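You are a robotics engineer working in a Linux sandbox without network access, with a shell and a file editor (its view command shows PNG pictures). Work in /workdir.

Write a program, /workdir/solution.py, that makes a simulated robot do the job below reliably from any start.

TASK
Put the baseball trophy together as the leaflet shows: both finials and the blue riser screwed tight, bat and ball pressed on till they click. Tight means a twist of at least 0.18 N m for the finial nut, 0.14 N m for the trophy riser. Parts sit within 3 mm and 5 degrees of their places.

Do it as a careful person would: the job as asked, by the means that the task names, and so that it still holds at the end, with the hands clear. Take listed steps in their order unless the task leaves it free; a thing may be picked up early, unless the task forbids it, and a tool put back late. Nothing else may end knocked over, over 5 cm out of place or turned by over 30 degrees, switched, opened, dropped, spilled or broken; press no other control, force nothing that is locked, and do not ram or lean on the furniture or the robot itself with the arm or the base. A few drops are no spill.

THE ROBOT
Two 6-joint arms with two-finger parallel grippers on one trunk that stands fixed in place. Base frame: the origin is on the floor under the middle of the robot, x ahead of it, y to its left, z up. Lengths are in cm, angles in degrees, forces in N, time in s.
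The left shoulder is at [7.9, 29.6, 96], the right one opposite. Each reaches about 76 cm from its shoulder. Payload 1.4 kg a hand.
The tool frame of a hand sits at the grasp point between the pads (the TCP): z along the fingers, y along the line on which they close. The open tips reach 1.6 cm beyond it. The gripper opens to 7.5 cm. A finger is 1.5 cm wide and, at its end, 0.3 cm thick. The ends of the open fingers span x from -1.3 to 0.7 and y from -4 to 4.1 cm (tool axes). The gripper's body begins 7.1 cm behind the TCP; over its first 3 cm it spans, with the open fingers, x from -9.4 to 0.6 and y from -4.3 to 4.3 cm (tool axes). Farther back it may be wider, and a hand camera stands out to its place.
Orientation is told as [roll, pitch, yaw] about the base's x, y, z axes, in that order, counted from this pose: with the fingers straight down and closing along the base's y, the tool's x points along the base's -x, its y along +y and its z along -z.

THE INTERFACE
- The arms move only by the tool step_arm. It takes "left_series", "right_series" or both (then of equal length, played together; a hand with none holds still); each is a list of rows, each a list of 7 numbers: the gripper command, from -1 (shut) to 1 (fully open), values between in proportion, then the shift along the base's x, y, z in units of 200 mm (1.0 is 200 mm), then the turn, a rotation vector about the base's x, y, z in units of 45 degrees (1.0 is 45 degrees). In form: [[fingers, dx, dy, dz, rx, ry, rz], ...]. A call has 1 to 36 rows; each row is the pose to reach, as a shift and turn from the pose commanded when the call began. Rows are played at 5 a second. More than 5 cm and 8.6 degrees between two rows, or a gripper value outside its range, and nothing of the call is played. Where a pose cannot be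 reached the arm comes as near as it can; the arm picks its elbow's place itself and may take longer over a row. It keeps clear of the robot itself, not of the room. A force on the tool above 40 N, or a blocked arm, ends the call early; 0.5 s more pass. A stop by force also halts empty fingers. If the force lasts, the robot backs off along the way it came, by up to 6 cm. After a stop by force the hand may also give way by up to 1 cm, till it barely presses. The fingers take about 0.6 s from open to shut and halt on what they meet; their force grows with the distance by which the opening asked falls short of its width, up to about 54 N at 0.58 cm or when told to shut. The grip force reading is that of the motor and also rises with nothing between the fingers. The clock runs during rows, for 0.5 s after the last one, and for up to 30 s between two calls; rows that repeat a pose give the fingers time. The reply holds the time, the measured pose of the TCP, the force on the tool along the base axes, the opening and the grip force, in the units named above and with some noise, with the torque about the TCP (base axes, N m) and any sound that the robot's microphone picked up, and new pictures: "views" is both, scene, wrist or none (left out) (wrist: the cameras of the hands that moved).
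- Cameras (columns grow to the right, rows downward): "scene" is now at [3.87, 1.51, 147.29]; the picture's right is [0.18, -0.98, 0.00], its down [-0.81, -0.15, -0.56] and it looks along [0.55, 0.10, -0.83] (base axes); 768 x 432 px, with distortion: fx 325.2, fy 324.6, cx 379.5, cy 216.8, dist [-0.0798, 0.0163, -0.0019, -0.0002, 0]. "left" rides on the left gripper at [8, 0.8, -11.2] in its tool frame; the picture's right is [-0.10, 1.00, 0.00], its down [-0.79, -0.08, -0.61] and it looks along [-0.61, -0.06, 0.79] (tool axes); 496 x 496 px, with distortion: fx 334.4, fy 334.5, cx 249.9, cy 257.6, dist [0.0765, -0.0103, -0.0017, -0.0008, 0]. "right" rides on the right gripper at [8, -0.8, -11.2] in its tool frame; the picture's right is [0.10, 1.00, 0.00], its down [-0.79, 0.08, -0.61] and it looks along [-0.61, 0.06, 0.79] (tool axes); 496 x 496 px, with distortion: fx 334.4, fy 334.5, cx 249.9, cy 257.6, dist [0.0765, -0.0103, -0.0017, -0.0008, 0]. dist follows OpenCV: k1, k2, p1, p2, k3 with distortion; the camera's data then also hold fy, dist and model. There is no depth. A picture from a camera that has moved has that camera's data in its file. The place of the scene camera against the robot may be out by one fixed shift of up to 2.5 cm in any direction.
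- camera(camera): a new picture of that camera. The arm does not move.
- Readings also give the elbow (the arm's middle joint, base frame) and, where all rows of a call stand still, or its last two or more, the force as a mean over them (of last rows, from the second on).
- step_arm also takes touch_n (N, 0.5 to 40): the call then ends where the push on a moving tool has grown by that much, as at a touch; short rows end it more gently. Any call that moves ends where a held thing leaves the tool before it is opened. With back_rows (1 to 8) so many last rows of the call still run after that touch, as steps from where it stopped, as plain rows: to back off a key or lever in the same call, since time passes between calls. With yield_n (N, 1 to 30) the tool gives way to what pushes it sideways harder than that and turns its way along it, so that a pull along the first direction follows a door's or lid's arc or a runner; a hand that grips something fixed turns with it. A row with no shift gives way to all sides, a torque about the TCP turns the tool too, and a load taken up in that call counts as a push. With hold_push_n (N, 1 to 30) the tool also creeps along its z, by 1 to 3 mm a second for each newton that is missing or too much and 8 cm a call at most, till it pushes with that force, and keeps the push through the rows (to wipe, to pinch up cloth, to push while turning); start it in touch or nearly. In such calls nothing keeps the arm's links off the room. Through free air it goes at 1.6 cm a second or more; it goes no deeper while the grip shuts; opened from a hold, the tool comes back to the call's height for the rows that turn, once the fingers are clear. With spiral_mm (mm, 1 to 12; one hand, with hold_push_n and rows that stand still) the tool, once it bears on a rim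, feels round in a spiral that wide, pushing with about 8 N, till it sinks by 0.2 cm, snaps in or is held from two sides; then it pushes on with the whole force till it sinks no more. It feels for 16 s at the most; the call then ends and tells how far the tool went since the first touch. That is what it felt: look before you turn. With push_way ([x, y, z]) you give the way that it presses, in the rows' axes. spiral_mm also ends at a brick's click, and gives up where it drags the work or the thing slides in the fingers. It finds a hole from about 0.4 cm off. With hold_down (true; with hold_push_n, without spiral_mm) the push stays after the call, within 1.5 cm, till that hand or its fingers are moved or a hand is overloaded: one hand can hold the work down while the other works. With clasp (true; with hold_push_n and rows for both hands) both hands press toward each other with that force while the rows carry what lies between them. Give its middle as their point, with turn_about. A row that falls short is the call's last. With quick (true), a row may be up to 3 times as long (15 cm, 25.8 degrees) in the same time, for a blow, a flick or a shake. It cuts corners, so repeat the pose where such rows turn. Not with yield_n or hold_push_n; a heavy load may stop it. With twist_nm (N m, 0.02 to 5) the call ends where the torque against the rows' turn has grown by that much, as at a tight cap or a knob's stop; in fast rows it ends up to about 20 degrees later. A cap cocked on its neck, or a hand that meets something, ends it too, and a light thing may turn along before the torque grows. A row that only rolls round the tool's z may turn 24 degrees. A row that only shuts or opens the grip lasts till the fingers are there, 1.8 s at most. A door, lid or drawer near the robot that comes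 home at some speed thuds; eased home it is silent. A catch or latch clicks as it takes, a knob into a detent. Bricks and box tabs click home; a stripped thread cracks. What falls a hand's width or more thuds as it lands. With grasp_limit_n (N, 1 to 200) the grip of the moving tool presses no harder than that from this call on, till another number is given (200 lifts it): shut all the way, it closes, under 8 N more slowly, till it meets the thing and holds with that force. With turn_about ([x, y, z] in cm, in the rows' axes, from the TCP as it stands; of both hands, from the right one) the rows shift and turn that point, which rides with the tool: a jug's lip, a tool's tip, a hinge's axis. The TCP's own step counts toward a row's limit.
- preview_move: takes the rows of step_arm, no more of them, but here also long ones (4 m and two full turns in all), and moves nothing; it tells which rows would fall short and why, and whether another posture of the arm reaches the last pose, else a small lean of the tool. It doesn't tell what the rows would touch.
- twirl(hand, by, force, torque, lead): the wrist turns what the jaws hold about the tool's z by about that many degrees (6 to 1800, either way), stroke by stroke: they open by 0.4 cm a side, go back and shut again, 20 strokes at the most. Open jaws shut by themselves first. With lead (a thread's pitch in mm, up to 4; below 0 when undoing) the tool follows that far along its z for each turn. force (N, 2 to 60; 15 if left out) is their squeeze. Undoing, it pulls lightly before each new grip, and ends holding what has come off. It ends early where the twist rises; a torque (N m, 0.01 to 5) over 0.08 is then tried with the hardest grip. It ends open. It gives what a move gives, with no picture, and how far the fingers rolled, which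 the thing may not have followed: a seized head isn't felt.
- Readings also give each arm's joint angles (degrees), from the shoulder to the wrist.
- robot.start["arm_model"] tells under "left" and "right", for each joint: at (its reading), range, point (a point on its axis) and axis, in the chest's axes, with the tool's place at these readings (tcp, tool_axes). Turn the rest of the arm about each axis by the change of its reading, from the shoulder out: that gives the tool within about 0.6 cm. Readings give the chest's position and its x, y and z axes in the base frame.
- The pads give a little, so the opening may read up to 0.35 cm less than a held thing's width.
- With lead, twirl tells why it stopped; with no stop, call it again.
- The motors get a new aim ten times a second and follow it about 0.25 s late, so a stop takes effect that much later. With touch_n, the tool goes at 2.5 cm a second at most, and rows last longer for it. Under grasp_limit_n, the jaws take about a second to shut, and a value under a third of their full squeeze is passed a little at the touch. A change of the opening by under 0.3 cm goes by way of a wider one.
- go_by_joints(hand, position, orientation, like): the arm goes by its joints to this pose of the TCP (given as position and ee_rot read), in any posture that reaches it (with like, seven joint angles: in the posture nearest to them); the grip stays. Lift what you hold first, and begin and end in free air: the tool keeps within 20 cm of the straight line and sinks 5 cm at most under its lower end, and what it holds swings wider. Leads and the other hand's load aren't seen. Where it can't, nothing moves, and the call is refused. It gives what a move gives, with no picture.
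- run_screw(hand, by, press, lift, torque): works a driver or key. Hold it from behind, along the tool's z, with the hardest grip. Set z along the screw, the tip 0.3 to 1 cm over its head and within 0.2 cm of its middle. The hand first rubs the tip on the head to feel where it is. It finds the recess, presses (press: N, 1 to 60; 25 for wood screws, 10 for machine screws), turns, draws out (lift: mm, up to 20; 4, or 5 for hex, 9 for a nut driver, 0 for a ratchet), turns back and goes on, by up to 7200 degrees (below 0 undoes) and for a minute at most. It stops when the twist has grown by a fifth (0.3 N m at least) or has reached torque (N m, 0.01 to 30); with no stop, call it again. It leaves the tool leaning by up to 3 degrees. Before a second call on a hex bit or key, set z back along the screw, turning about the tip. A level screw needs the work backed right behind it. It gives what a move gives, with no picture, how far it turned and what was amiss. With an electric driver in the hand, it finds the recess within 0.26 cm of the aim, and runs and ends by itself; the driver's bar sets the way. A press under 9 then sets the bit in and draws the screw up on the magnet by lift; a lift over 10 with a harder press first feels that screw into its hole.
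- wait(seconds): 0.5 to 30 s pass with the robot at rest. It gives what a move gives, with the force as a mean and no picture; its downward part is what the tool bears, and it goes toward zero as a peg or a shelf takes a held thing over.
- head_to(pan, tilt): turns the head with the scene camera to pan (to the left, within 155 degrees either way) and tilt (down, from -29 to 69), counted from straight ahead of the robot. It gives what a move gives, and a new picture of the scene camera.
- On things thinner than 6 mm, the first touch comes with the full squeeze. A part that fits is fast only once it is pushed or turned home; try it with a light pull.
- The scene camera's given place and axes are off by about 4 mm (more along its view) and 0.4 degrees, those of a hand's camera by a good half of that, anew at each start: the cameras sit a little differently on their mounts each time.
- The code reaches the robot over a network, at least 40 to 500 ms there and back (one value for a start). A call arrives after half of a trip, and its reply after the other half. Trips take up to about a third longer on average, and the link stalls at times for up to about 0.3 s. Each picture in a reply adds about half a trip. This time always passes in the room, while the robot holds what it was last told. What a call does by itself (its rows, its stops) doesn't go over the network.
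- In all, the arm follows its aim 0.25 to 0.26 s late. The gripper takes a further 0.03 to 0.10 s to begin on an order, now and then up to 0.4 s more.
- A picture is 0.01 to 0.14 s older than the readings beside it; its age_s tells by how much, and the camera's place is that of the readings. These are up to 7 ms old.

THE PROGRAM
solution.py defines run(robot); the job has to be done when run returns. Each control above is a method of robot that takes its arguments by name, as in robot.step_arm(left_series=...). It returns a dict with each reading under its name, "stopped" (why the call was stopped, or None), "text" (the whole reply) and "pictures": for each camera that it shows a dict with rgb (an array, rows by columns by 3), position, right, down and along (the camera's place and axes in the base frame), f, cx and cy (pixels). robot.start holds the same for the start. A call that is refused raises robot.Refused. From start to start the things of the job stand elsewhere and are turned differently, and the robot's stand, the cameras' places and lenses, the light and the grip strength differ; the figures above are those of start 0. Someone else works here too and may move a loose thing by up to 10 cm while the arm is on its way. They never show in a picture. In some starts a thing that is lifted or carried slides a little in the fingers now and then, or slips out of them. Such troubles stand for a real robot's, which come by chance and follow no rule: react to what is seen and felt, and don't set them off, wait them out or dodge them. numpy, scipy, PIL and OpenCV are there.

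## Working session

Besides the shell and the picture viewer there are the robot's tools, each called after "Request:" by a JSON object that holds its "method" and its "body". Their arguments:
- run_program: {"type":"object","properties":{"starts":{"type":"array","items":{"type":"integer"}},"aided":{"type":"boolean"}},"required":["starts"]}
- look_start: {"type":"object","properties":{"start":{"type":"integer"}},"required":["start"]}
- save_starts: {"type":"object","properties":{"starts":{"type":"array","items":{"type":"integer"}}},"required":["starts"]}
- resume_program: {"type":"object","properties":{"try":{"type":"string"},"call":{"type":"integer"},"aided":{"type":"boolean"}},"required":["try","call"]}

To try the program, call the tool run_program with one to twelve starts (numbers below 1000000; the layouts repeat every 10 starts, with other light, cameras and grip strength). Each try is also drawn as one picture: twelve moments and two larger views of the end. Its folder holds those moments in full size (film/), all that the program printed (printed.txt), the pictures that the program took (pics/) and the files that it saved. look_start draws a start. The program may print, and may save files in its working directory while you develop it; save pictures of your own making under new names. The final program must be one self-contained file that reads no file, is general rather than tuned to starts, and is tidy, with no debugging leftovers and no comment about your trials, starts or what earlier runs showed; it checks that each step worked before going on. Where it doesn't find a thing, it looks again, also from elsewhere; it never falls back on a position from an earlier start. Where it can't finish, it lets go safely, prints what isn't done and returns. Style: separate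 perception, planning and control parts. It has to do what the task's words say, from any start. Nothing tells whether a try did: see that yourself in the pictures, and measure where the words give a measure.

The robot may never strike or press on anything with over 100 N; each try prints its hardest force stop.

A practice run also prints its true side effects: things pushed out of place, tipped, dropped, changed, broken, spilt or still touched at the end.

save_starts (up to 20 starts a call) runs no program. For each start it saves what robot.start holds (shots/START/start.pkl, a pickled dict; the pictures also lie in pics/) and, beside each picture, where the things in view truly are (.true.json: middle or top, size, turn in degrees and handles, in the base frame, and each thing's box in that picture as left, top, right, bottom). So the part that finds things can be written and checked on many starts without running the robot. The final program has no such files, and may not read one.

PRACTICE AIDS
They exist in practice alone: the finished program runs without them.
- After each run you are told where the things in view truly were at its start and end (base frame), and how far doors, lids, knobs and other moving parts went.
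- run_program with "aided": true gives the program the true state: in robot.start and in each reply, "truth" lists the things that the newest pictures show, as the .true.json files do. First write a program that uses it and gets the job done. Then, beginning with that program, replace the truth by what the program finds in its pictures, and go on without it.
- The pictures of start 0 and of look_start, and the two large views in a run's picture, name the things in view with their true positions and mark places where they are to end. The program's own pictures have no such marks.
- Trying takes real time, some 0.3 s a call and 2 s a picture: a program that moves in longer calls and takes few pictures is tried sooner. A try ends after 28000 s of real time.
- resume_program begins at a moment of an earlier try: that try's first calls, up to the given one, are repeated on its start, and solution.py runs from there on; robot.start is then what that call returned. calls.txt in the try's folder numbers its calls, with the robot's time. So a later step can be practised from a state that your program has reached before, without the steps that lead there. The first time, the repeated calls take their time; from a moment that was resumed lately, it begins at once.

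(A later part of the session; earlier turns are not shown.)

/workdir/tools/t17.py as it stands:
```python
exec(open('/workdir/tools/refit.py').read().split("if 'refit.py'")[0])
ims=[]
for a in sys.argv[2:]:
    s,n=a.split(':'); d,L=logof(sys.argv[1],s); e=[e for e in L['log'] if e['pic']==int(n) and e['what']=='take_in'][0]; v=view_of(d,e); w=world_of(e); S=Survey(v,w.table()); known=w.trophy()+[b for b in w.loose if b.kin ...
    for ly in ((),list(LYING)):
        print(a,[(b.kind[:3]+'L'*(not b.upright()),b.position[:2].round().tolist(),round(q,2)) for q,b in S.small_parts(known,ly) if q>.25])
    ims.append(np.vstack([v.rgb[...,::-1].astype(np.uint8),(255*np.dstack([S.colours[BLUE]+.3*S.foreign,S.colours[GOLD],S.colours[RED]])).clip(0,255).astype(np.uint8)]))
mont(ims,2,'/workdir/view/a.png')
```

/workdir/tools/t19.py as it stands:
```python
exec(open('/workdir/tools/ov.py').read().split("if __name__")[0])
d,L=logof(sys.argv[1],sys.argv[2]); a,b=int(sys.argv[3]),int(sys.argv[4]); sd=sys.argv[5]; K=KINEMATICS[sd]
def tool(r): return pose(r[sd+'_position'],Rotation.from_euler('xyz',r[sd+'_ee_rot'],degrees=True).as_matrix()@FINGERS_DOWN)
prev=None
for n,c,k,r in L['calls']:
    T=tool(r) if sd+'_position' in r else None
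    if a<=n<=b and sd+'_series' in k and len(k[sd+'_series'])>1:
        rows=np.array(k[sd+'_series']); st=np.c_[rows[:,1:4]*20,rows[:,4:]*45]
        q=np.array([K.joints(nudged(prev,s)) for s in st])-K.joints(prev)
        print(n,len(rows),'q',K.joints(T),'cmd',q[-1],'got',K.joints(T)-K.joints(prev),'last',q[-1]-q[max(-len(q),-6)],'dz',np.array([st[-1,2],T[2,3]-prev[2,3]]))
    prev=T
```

```bash
cd /workdir; python3 tools/t19.py 024 46 16 24 left;  python3 tools/t19.py 024 46 70 76 left; python3 tools/t19.py 024 47 158 165 left; python3 tools/t19.py 024 49 66 72 left;  python3 tools/t19.py 024 45 128 132 left; sed -n 1,200p runs/024_start46/trace.txt | grep -v "sight" | cut -c1-170 | head -50
```

```text
16 25 q [  6.1   31.62 108.39  25.83  94.72  15.79] cmd [ 58.58  31.84   8.33 -45.32   5.92  17.27] got [ 59.31  30.48   8.38 -44.62   4.56  16.79] last [ -0.     8.56   9.22 -17.62   0.    -0.01] dz [-20.75 -19.94]
18 8 q [  5.09  34.33 107.23  24.2   94.42  15.39] cmd [-0.57  2.7  -0.47 -2.06 -0.18  0.  ] got [-1.01  2.69 -1.21 -1.35 -0.28 -0.48] last [ 0.6   1.4   1.16 -2.18  0.85  0.8 ] dz [-1.46 -1.2 ]
20 8 q [  5.67  35.41 108.59  21.81  94.95  15.85] cmd [ 0.73  1.79  1.34 -2.91  0.12  0.37] got [ 0.57  1.09  1.32 -2.36  0.53  0.46] last [ 0.6   1.48  1.17 -2.13  0.85  0.8 ] dz [-1.55 -1.11]
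21 8 q [  6.03  35.65 108.12  21.95  94.7   15.62] cmd [ 0.16  0.78 -0.13 -0.48 -0.42 -0.08] got [ 0.37  0.24 -0.46  0.15 -0.25 -0.23] last [ 0.6   1.47  1.17 -2.13  0.85  0.8 ] dz [-0.44  0.01]
22 8 q [  5.73  35.7  108.04  22.27  94.57  15.83] cmd [-0.2   0.52  0.33 -0.62 -0.16  0.16] got [-0.31  0.05 -0.08  0.31 -0.13  0.21] last [ 0.6   1.47  1.18 -2.13  0.85  0.8 ] dz [-0.44 -0.01]
23 4 q [  5.84  35.74 108.11  21.69  95.12  15.81] cmd [0. 0. 0. 0. 0. 0.] got [ 0.11  0.04  0.07 -0.58  0.55 -0.02] last [0. 0. 0. 0. 0. 0.] dz [ 0.   -0.03]
24 4 q [  5.87  34.47 107.86  24.29  95.26  16.01] cmd [ 0.11 -5.62 -3.54  5.92  0.54 -0.04] got [ 0.03 -1.27 -0.25  2.6   0.14  0.2 ] last [-0.   -2.02 -1.14  3.2   0.   -0.  ] dz [4.83 0.82]
71 9 q [17.33 52.72 68.75 43.39 91.38  5.44] cmd [-0.79  3.1   1.06 -4.93  0.14  0.1 ] got [-1.4   2.96  0.32 -4.4  -0.27  0.07] last [ 0.6   0.94  1.27 -2.02  0.86  0.8 ] dz [-2.85 -2.41]
73 8 q [18.23 53.9  69.39 42.1  91.72  4.67] cmd [ 0.9   1.64  0.87 -1.79  0.08 -0.33] got [ 0.88  1.18  0.6  -1.26  0.34 -0.78] last [ 0.6   0.93  1.28 -1.96  0.85  0.8 ] dz [-1.68 -1.2 ]
74 9 q [18.19 53.95 69.37 42.49 91.85  5.33] cmd [ 0.02  0.57  0.02 -0.42 -0.24  0.46] got [-0.04  0.05 -0.02  0.4   0.13  0.65] last [ 0.6   0.93  1.29 -1.96  0.85  0.8 ] dz [-0.47 -0.04]
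75 9 q [18.26 54.08 69.12 42.08 91.67  5.18] cmd [ 0.05  0.54  0.02 -0.81 -0.4  -0.2 ] got [ 0.07  0.14 -0.25 -0.41 -0.19 -0.14] last [ 0.6   0.92  1.29 -1.96  0.85  0.8 ] dz [-0.43  0.01]
76 4 q [18.31 54.03 69.26 41.65 92.24  5.32] cmd [0. 0. 0. 0. 0. 0.] got [ 0.05 -0.06  0.14 -0.43  0.57  0.14] last [0. 0. 0. 0. 0. 0.] dz [0. 0.]
159 3 q [ 3.88 61.91 51.37 50.5  95.14 25.66] cmd [-1.91 -3.12 -0.43 -0.06 -1.94 -2.38] got [-1.53 -0.23  0.02 -0.14 -0.12 -0.93] last [-0.59 -0.05  0.05 -0.01 -0.21 -0.51] dz [3.03 0.2 ]
160 8 q [ 3.71 64.8  49.78 49.29 94.58 25.14] cmd [ 0.8   6.68 -2.16 -0.96  1.32  1.19] got [-0.17  2.9  -1.59 -1.21 -0.56 -0.52] last [ 0.6   1.19  0.9  -1.74  0.8   0.84] dz [-4.88 -1.76]
162 8 q [ 3.95 64.91 51.91 48.06 95.02 24.62] cmd [ 0.52  0.61  2.16 -2.58  0.25  0.2 ] got [ 0.23  0.13  2.04 -1.17  0.43 -0.53] last [ 0.6   0.86  1.43 -1.96  0.85  0.8 ] dz [-1.46 -1.04]
163 10 q [ 4.32 65.27 51.44 46.49 95.35 25.72] cmd [ 0.29  0.68 -0.26 -1.24 -0.17  0.74] got [ 0.37  0.36 -0.47 -1.57  0.33  1.09] last [ 0.6   0.85  1.44 -1.97  0.85  0.8 ] dz [-0.42 -0.02]
164 10 q [ 4.43 65.5  50.96 47.31 94.4  25.43] cmd [-0.09  0.32  0.15  0.4  -0.53 -0.36] got [ 0.1   0.23 -0.48  0.82 -0.95 -0.28] last [ 0.6   0.85  1.45 -1.97  0.85  0.8 ] dz [-0.37 -0.01]
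165 4 q [ 4.42 65.57 50.82 47.63 95.39 25.44] cmd [0. 0. 0. 0. 0. 0.] got [-0.01  0.07 -0.14  0.32  0.99  0.01] last [0. 0. 0. 0. 0. 0.] dz [ 0.   -0.02]
67 9 q [20.06 64.59 49.32 34.58 93.34  9.17] cmd [ 0.15  6.31 -5.18 -1.5   0.21  1.04] got [-0.69  6.65 -6.29 -0.82  0.28 -0.04] last [ 0.6   0.87  1.63 -2.12  0.85  0.8 ] dz [-2.97 -2.77]
69 8 q [20.87 65.28 51.13 31.64 94.07 10.31] cmd [ 0.86  0.74  2.41 -3.12  0.76  1.12] got [ 0.81  0.72  1.72 -2.88  0.73  1.14] last [ 0.6   0.86  1.43 -2.    0.85  0.8 ] dz [-1.67 -1.28]
70 10 q [20.96 65.33 51.08 31.66 94.16 10.3 ] cmd [ 0.05  0.26  0.17  0.05 -0.01 -0.01] got [ 0.09  0.05 -0.05  0.02  0.09 -0.01] last [ 0.6   0.85  1.45 -2.01  0.85  0.8 ] dz [-0.36 -0.02]
71 10 q [20.93 65.18 51.24 32.01 93.88 10.16] cmd [-0.03  0.21  0.21  0.04 -0.1   0.01] got [-0.03 -0.15  0.16  0.35 -0.29 -0.15] last [ 0.6   0.85  1.46 -2.01  0.85  0.8 ] dz [-0.34  0.  ]
72 4 q [20.91 65.15 51.46 31.45 94.65 10.26] cmd [0. 0. 0. 0. 0. 0.] got [-0.02 -0.03  0.22 -0.56  0.77  0.1 ] last [0. 0. 0. 0. 0. 0.] dz [0. 0.]
   3    9.6   stock table 74.20 base [53.99 16.06] 75 e[-1.19 -1.06] [0.9, 0.88, 0.9, 1.0, 1.0] sla[39. 32.]e[-1.35 -1.26] bal[ 56. -19.]e[-0.96 -1.36] fin[36. 15.]e[-1.1
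   3    9.6 CALIBRATE left
  11   35.5   stock table 73.51 base [53.67 14.76] 76 e[-0.87  0.24] [0.91, 0.91, 1.0, 1.0] sla[39. 31.]e[-1.05 -0.06] bal[ 56. -20.]e[-0.75 -0.02] fin[36. 14.]e[-0.87 -0
  11   35.5 station ('left', array([42.  , 27.  , 73.51]))
  11   35.5 TAKE left slab [38.55 30.76] lean 16 ease 5.3 spread 3.4
  13   44.6    locate FAILED [0.3, 0.24, 0.18, 0.16]
  13   44.6 TROUBLE the slab is not where it was seen
  15   52.2   stock table 73.51 base [53.67 14.76] 76 e[-0.87  0.24] [0.92, 0.92, 0.99, 0.99] sla[45. 27.]e[-1.06 -0.06] bal[ 56. -20.]e[-0.72 -0.02] fin[36. 14.]e[-0.88 
  15   52.2 TAKE left slab [45.46 26.56] lean 16 ease 5.2 spread 3.4
  17   60.9    locate slab [45.28 26.52 73.49] e[-0.88 -0.02] [0.95]
  19   64.7    locate slab [45.27 26.31 73.45] e[-0.87  0.19] [0.96]
  22   72.5    settled [0.05 0.07 0.43 0.03 0.05 0.17]
  23   74.5   taken width 0.47 grip [ 0.83 -0.    3.38] axis [-0.28  0.01 -0.96]
  24   76.2 PUT DOWN
  25   77.3    grip [ 1.34 -0.22  4.14] axis [-0.27  0.01 -0.96] moved [ 0.51 -0.22  0.76] 0.8 [0.33, 0.96]
  26   82.2    ! stopped in row 18 (left hand): the held thing left the tool; the commanded pose is now the measured one  F [6.7, 0.9, 0.0] M [-0.01, 0.0, -0.06]
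  27   83.7 TROUBLE the slab slipped out of the fingers
  32   94.1   stock table 73.51 base [53.67 14.76] 76 e[-0.87  0.24] [0.92, 0.91, 0.99, 0.99] sla[49. 39.]e[-1.06 -0.11] bal[ 56. -20.]e[-0.71 -0.03] fin[36. 14.]e[-0.89 
  32   94.1 TAKE left slab [48.86 39.11] lean 16 ease 3.8 spread 3.4
  34  103.6    locate slab [48.58 39.18 73.46] e[-0.78 -0.18] [0.92]
  36  107.5    locate slab [48.64 39.04 73.44] e[-0.84 -0.04] [0.32, 0.9]
  39  115.6    settled [-0.07  0.16  0.43  0.39  0.04  0.08]
  40  117.7   taken width 0.47 grip [ 0.79 -0.    3.45] axis [-0.29  0.01 -0.96]
  41  119.3 PUT DOWN
  42  120.5    grip [ 0.83 -0.22  3.49] axis [-0.29  0.   -0.96] moved [ 0.04 -0.22  0.03] 0.3 [0.97]
  43  124.0    ! stopped in row 12 (left hand): the held thing left the tool; the commanded pose is now the measured one heard: thud F [7.4, 1.4, -0.8] M [-0.04, 0.0, -0.
  44  125.5 TROUBLE the slab slipped out of the fingers
  49  136.6   stock table 73.51 base [53.67 14.76] 76 e[-0.87  0.24] [0.92, 0.92, 1.0, 1.0] sla[48. 39.]e[-1.12 -0.07] bal[ 56. -20.]e[-0.74 -0.03] fin[36. 14.]e[-0.88 -0
  49  136.6 TAKE left slab [48.02 38.97] lean 16 ease 3.6 spread 3.4
  51  146.0    locate slab [47.77 38.9  73.44] e[-0.87  0.  ] [0.95]
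  53  149.9    locate slab [47.77 38.81 73.43] e[-0.87  0.09] [0.34, 0.33, 0.91]
  56  157.7    settled [ 0.07  0.13  0.42  0.1  -0.08 -0.35]
  57  159.6   taken width 0.46 grip [ 0.82 -0.    3.41] axis [-0.28  0.01 -0.96]
  58  161.4 PUT DOWN
  59  162.5    grip [ 0.8  -0.23  3.5 ] axis [-0.28  0.   -0.96] moved [-0.02 -0.23  0.09] 0.2 [0.94]
  61  169.5    grip [ 0.78 -0.21  3.49] axis [-0.28  0.   -0.96] moved [-0.02  0.02 -0.01] 0.1 [0.9]
  66  178.4   put [58.   40.   73.51]
  68  186.0   stock table 73.51 base [53.67 14.76] 76 e[-0.87  0.24] [0.91, 0.89, 0.99, 0.99] sla[58. 40.]e[-1.17 -0.07] bal[ 56. -20.]e[-0.72 -0.05] fin[36. 14.]e[-0.88 
  68  186.0 SLIDE base by [-11.67  12.24   0.  ]
  68  186.0 TAKE left base [53.67 14.76] lean 16 ease 4.5 spread 2.6
  75  207.5    settled [ 0.1   0.02  0.43  0.09 -0.31  0.11]
  76  209.4   taken width 0.57 grip [ 1.33 -0.    5.14] axis [-0.29  0.01 -0.96]
  82  223.9   slid to [41.69 27.33 73.53]
  82  223.9 CALIBRATE left
  86  234.4   stock table 73.40 base [41.55 27.3 ] 82 e[-0.85 -0.1 ] [0.93, 0.93, 0.99, 0.99] sla[58. 40.]e[-1.19 -0.08] bal[ 56. -20.]e[-1.01  0.  ] fin[36. 14.]e[-0.88 
  86  234.4 TAKE left bat [42.98  0.95] lean 16 ease 5.3 spread 4.4
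  88  244.3    locate bat [42.96  0.65 73.54] e[-0.86  0.35] [0.86]
  90  248.1    locate bat [42.79  0.49 73.59] e[-0.69  0.51] [0.88]
  91  250.9    settled [-0.02  0.11 -0.02 -0.03  0.19 -0.22]
  92  252.8   taken width 1.19 grip [ 1.22 -0.    6.13] axis [-0.27  0.   -0.96]Traceback (most recent call last):
  File "/workdir/tools/t19.py", line 9, in <module>
    q=np.array([K.joints(nudged(prev,s)) for s in st])-K.joints(prev)
      ~~~~~~~~^^^^^^^^^^^^^^^^^^^^^^^^^^^^^^^^^^^^^^^^
ValueError: setting an array element with a sequence. The requested array has an inhomogeneous shape after 1 dimensions. The detected shape was (28,) + inhomogeneous part.
```

```bash
cd /workdir; for d in runs/02[1-4]_*; do [ -f $d/trace.txt ] && awk -v s=${d#runs/} '/TAKE/{on=($5=="slab"); if(on){printf "\n%s %s %s %s ln%s |", s,$1,$6,$7,$(NF-4)}} on&&/settled/{gsub(/[\[\]]/," "); printf " dz%s",$6} on&&/taken/{printf " w%s",$5} on&&/ moved /{x=$0; sub(/.*moved/,"",x); gsub(/[\[\]]/," ",x); split(x,a," "); printf " (%s,%s)",a[1],a[3]} on&&/left the tool/{printf " DROP row %s",$7} on&&/PUT DOWN|MOUNT/{printf " %s",$3}' $d/trace.txt; done | cut -c1-200
```

```text
023_start32 251 [62.51 25.34] ln24 | dz0.09 w0.48 PUT (-0.04,0.14) (0.02,-0.02)
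023_start32 269 [44.15 -3.12] ln16 | dz0.01 w0.45 MOUNT (-0.07,0.04) (0.15,-0.07) (-0.02,0.04) (-0.,0.) (0.15,-0.07)
023_start34 167 [73.85 2.6 ln45 | dz0.2 w5.3
023_start34 181 [61.76 7.19] ln49 | dz0.14 w0.48 PUT (-0.06,0.21) (0.06,-0.08)
023_start34 199 [ 35.15 ln16 | dz0.13 w0.49 MOUNT (0.03,-0.03) (-0.04,0.02) (0.02,0.02) (-0.,-0.) (0.05,-0.05)
023_start35 120 [60.99 18.85] ln24 | dz0.2 w0.49 PUT (-0.02,0.05) (-0.02,0.01)
023_start35 136 [38.03 8.25] ln16 | dz0.12 w0.46 MOUNT (0.02,0.04) (-0.04,0.01) (0.03,-0.) (0.,-0.02) (0.08,0.01) (-0.04,0.02) (0.02,-0.02) (-0.01,-0.01) (0.01,0.02) (0.12,-0.03) (0.05,-0.)
023_start36 11 [38.27 30.78] ln16 | dz0.09 w0.45 PUT (-0.03,-0.02) (0.04,0.)
023_start36 110 [58.06 42.33] ln16 | dz0.06 w0.46 MOUNT (0.,0.02) (0.03,-0.03) (-0.04,0.01) (-0.01,-0.) (0.06,-0.03)
023_start37 11 [59.33 26.14] ln16 | dz0.1 w0.46 PUT (-0.06,0.07) (-0.02,-0.03)
023_start37 223 [58.67 37.64] ln16 | dz0.13 w0.48 MOUNT (-0.07,0.) (-0.02,0.) (0.01,0.01) (-0.,0.) (0.05,-0.)
023_start39 11 [54.7 24.62] ln24 | dz-0. w0.48 PUT (-0.03,0.06) (-0.03,0.)
023_start39 139 [61.83 38.62] ln24 | dz0.2 w0.48 MOUNT (0.01,0.01) (0.02,-0.01) (0.04,0.01) (0.01,0.02) (0.04,-0.09)
024_start40 137 [67.43 34.43] ln32 |
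024_start40 141 [67.43 34.43] ln32 |
024_start40 169 [67.96 35.72] ln32 | dz0.19 w0.47 MOUNT (-0.04,0.01) (0.02,0.01) (0.02,-0.03) (-0.01,0.02) (0.01,-0.01) (0.02,-0.01) (-0.05,0.03)
024_start41 139 [58.09 13.27] ln24 |
024_start41 143 [58.6 12.55] ln24 |
024_start41 165 [58.59 12.55] ln39 |
024_start41 169 [58.59 12.55] ln24 | dz0.05
024_start41 183 [58.6 12.54] ln39 |
024_start41 204 [ 57.26 ln24 |
024_start42 217 [62.93 24.56] ln32 | dz-0.02 w0.48 PUT (-0.04,0.04) (0.01,-0.01)
024_start42 234 [47.02 -7.36] ln16 | dz0.22 w0.44 MOUNT (-0.02,0.01) DROP row 9
024_start42 249 [46.87 -7.2 ln16 | dz-0.15 w0.51 MOUNT (0.02,0.03) (0.,0.01) (0.01,-0.04) (-0.01,0.01) (-0.03,-0.) (0.05,0.03) (-0.01,-0.03) (-0.,0.01)
024_start43 175 [65.78 25.74] ln32 | dz-0.04 w0.46 PUT (-0.07,0.08) (0.02,-0.)
024_start43 192 [42.21 6.3 ln16 | dz0.11 w0.46 MOUNT (-0.16,0.01) (0.1,-0.02) (-0.,-0.01) (0.02,0.01) (-0.03,-0.01) (0.02,0.01)
024_start44 147 [74.32 2.81] ln49 | dz0.05 w5.33
024_start44 160 [62.01 7.55] ln49 | dz0.16
024_start44 173 [62.01 7.55] ln39 | dz0.11 w0.47 PUT (-0.05,0.07) (0.03,0.02)
024_start44 191 [54.35 -7.1 ln24 | dz0.15 w0.49 MOUNT (-0.03,0.04) (0.07,-0.04) (0.03,0.) (0.02,-0.03) (0.01,0.03) (-0.02,-0.01)
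024_start45 123 [60.84 19.14] ln24 |
024_start45 127 [61.03 18.89] ln24 | dz0.26 w0.48 PUT (-0.,0.03) (0.,-0.)
024_start45 143 [39.71 8.94] ln16 | dz0.11 w0.48 MOUNT (-0.06,0.04) (0.03,-0.02) (0.,0.01) (0.01,0.01) (-0.04,-0.01) (-0.01,0.01)
024_start46 11 [38.55 30.76] ln16 |
024_start46 15 [45.46 26.56] ln16 | dz0.43 w0.47 PUT (0.51,0.76) DROP row 18
024_start46 32 [48.86 39.11] ln16 | dz0.43 w0.47 PUT (0.04,0.03) DROP row 12
024_start46 49 [48.02 38.97] ln16 | dz0.42 w0.46 PUT (-0.02,0.09) (-0.02,-0.01)
024_start47 156 [59.22 25.95] ln16 | dz0.36 w0.48 MOUNT (0.03,0.04) (-0.03,0.01) (0.,0.01) (-0.02,0.01) (0.02,-0.02) (0.03,0.02) (-0.01,0.)
024_start48 118 [71.29 38.28] ln49 |
024_start48 127 [71.28 38.28] ln49 | dz0.18 w0.45 PUT (-0.05,0.25) (0.25,0.19)
024_start48 145 [50.29 42.34] ln16 | dz0.24 w0.46 MOUNT (-0.02,0.03) (0.02,0.01) (0.02,0.02) (-0.04,-0.01) (0.03,-0.01) (-0.02,-0.)
024_start49 11 [55.11 24.93] ln32 | dz0.21 w0.45 PUT (-0.,0.09) (0.27,0.4)
024_start49 155 [64.36 35.81] ln32 | dz0.24 w0.49 MOUNT (0.01,-0.01) (-0.03,0.04) (-0.01,-0.02) (0.02,0.) (-0.03,-0.) (0.01,0.01)
```

```bash
cd /workdir; for s in 40 43 47 42 44; do echo == $s; grep -E "SCREW|tighten (True|False)" runs/024_start$s/trace.txt | cut -c6-190; done; python3 tools/t17.py 024 49:46 42:543
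```

```text
== 40
 549.7 SCREW finial
 723.3   tighten True [0.   0.05 0.05 0.06 0.06 0.28 0.26 0.3  0.35 0.33 0.38 0.04 0.04]
 738.6   tighten True [ 0.08  0.07  0.07  0.07  0.06  0.27  0.41  0.44  0.01 -0.01]
 802.0 SCREW finial
 983.3   tighten True [0.07 0.03 0.07 0.07 0.04 0.28 0.27 0.31 0.33 0.35 0.33 0.35 0.   0.01]
 998.8   tighten True [ 0.06  0.04  0.05  0.05  0.07  0.3   0.37  0.37 -0.03  0.02]
1103.6 SCREW riser
1213.6   tighten True [ 0.06  0.08  0.03  0.02  0.15  0.24  0.28  0.31  0.29  0.04 -0.01]
1229.2   tighten True [0.07 0.04 0.04 0.09 0.13 0.28 0.32 0.33 0.11 0.03]
== 43
 617.0 SCREW finial
 808.8   tighten True [0.04 0.08 0.07 0.03 0.07 0.24 0.27 0.31 0.36 0.33 0.36 0.01 0.  ]
 825.0   tighten True [ 0.03  0.01  0.05  0.02  0.08  0.24  0.39  0.38  0.03 -0.04]
 892.3 SCREW finial
1080.4   tighten True [0.05 0.04 0.08 0.04 0.08 0.29 0.22 0.28 0.29 0.32 0.38 0.36 0.07 0.01]
1096.8   tighten True [ 0.07  0.06  0.05  0.06  0.03  0.26  0.38  0.4   0.03 -0.02]
1158.3 SCREW riser
1268.7   tighten True [0.05 0.07 0.09 0.02 0.07 0.26 0.3  0.28 0.53 0.65 0.1  0.01]
1283.9   tighten True [ 0.03  0.05  0.05  0.03  0.07  0.3   0.54  0.06 -0.02]
== 47
 550.5 SCREW finial
 760.3   tighten True [ 0.05  0.07  0.05  0.03  0.07  0.14  0.16  0.16  0.17  0.24  0.2   0.24  0.23  0.27  0.25  0.32  0.37  0.36  0.03 -0.03]
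 777.2   tighten True [0.05 0.02 0.09 0.07 0.13 0.22 0.41 0.39 0.01 0.02]
 904.4 SCREW finial
1094.0   tighten True [0.09 0.01 0.09 0.04 0.11 0.21 0.24 0.24 0.26 0.29 0.33 0.36 0.03 0.05]
1110.9   tighten True [0.06 0.05 0.05 0.04 0.07 0.29 0.34 0.4  0.03 0.05]
1172.3 SCREW riser
1295.1   tighten True [0.05 0.08 0.03 0.08 0.06 0.24 0.29 0.29 0.29 0.31 0.31 0.02 0.02]
1311.8   tighten True [0.06 0.04 0.07 0.01 0.08 0.31 0.27 0.54 0.1  0.01]
== 42
 685.7 SCREW finial
 854.0   tighten True [0.1  0.07 0.08 0.08 0.07 0.28 0.35 0.32 0.35 0.4  0.38 0.09 0.  ]
 867.2   tighten True [0.05 0.08 0.05 0.09 0.11 0.28 0.41 0.44 0.02 0.03]
 921.2 SCREW finial
1084.9   tighten True [0.06 0.08 0.03 0.05 0.08 0.31 0.34 0.32 0.38 0.04 0.01]
1098.3   tighten True [0.07 0.07 0.09 0.06 0.08 0.29 0.42 0.49 0.05 0.03]
1164.5 SCREW riser
1262.0   tighten True [0.06 0.03 0.04 0.07 0.03 0.28 0.27 0.28 0.32 0.3  0.12 0.  ]
1274.2   tighten True [0.06 0.08 0.01 0.06 0.04 0.31 0.3  0.04 0.02]
== 44
 592.7 SCREW finial
 756.5   tighten True [0.02 0.06 0.06 0.04 0.04 0.27 0.36 0.39 0.06 0.04]
 769.2   tighten True [ 0.05  0.    0.02  0.06  0.05  0.33  0.39  0.01 -0.04]
 824.0 SCREW finial
 988.2   tighten True [0.06 0.05 0.05 0.03 0.08 0.21 0.26 0.24 0.31 0.36 0.4  0.08 0.05]
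1000.9   tighten True [0.03 0.   0.05 0.04 0.11 0.34 0.4  0.01 0.  ]
1052.4 SCREW riser
1148.8   tighten True [0.02 0.03 0.07 0.04 0.08 0.32 0.29 0.07 0.03]
1163.5   tighten True [ 0.05  0.05  0.06  0.05  0.06  0.29  0.3   0.29  0.55  0.15 -0.02]
49:46 [('bal', [51.0, -25.0], 0.85), ('fin', [85.0, -8.0], 0.81), ('col', [50.0, 42.0], 0.72), ('col', [44.0, 8.0], 0.69), ('ris', [56.0, -10.0], 0.66), ('fin', [53.0, -5.0], 0.65), ('fin', [45.0, -20.0], 0.59), ('fin', [43.0, 19.0], 0.56)]
49:46 [('bal', [51.0, -25.0], 0.85), ('fin', [85.0, -8.0], 0.81), ('col', [50.0, 42.0], 0.72), ('col', [44.0, 8.0], 0.69), ('ris', [56.0, -10.0], 0.66), ('fin', [53.0, -5.0], 0.65), ('fin', [45.0, -20.0], 0.59), ('fin', [43.0, 19.0], 0.56)]
42:543 [('fin', [79.0, -8.0], 0.85), ('fin', [52.0, -49.0], 0.66), ('col', [56.0, 55.0], 0.26)]
42:543 [('finL', [54.0, -48.0], 0.86), ('batL', [79.0, -9.0], 0.55), ('colL', [56.0, 55.0], 0.51), ('colL', [54.0, 55.0], 0.42), ('finL', [61.0, 58.0], 0.32)]
```

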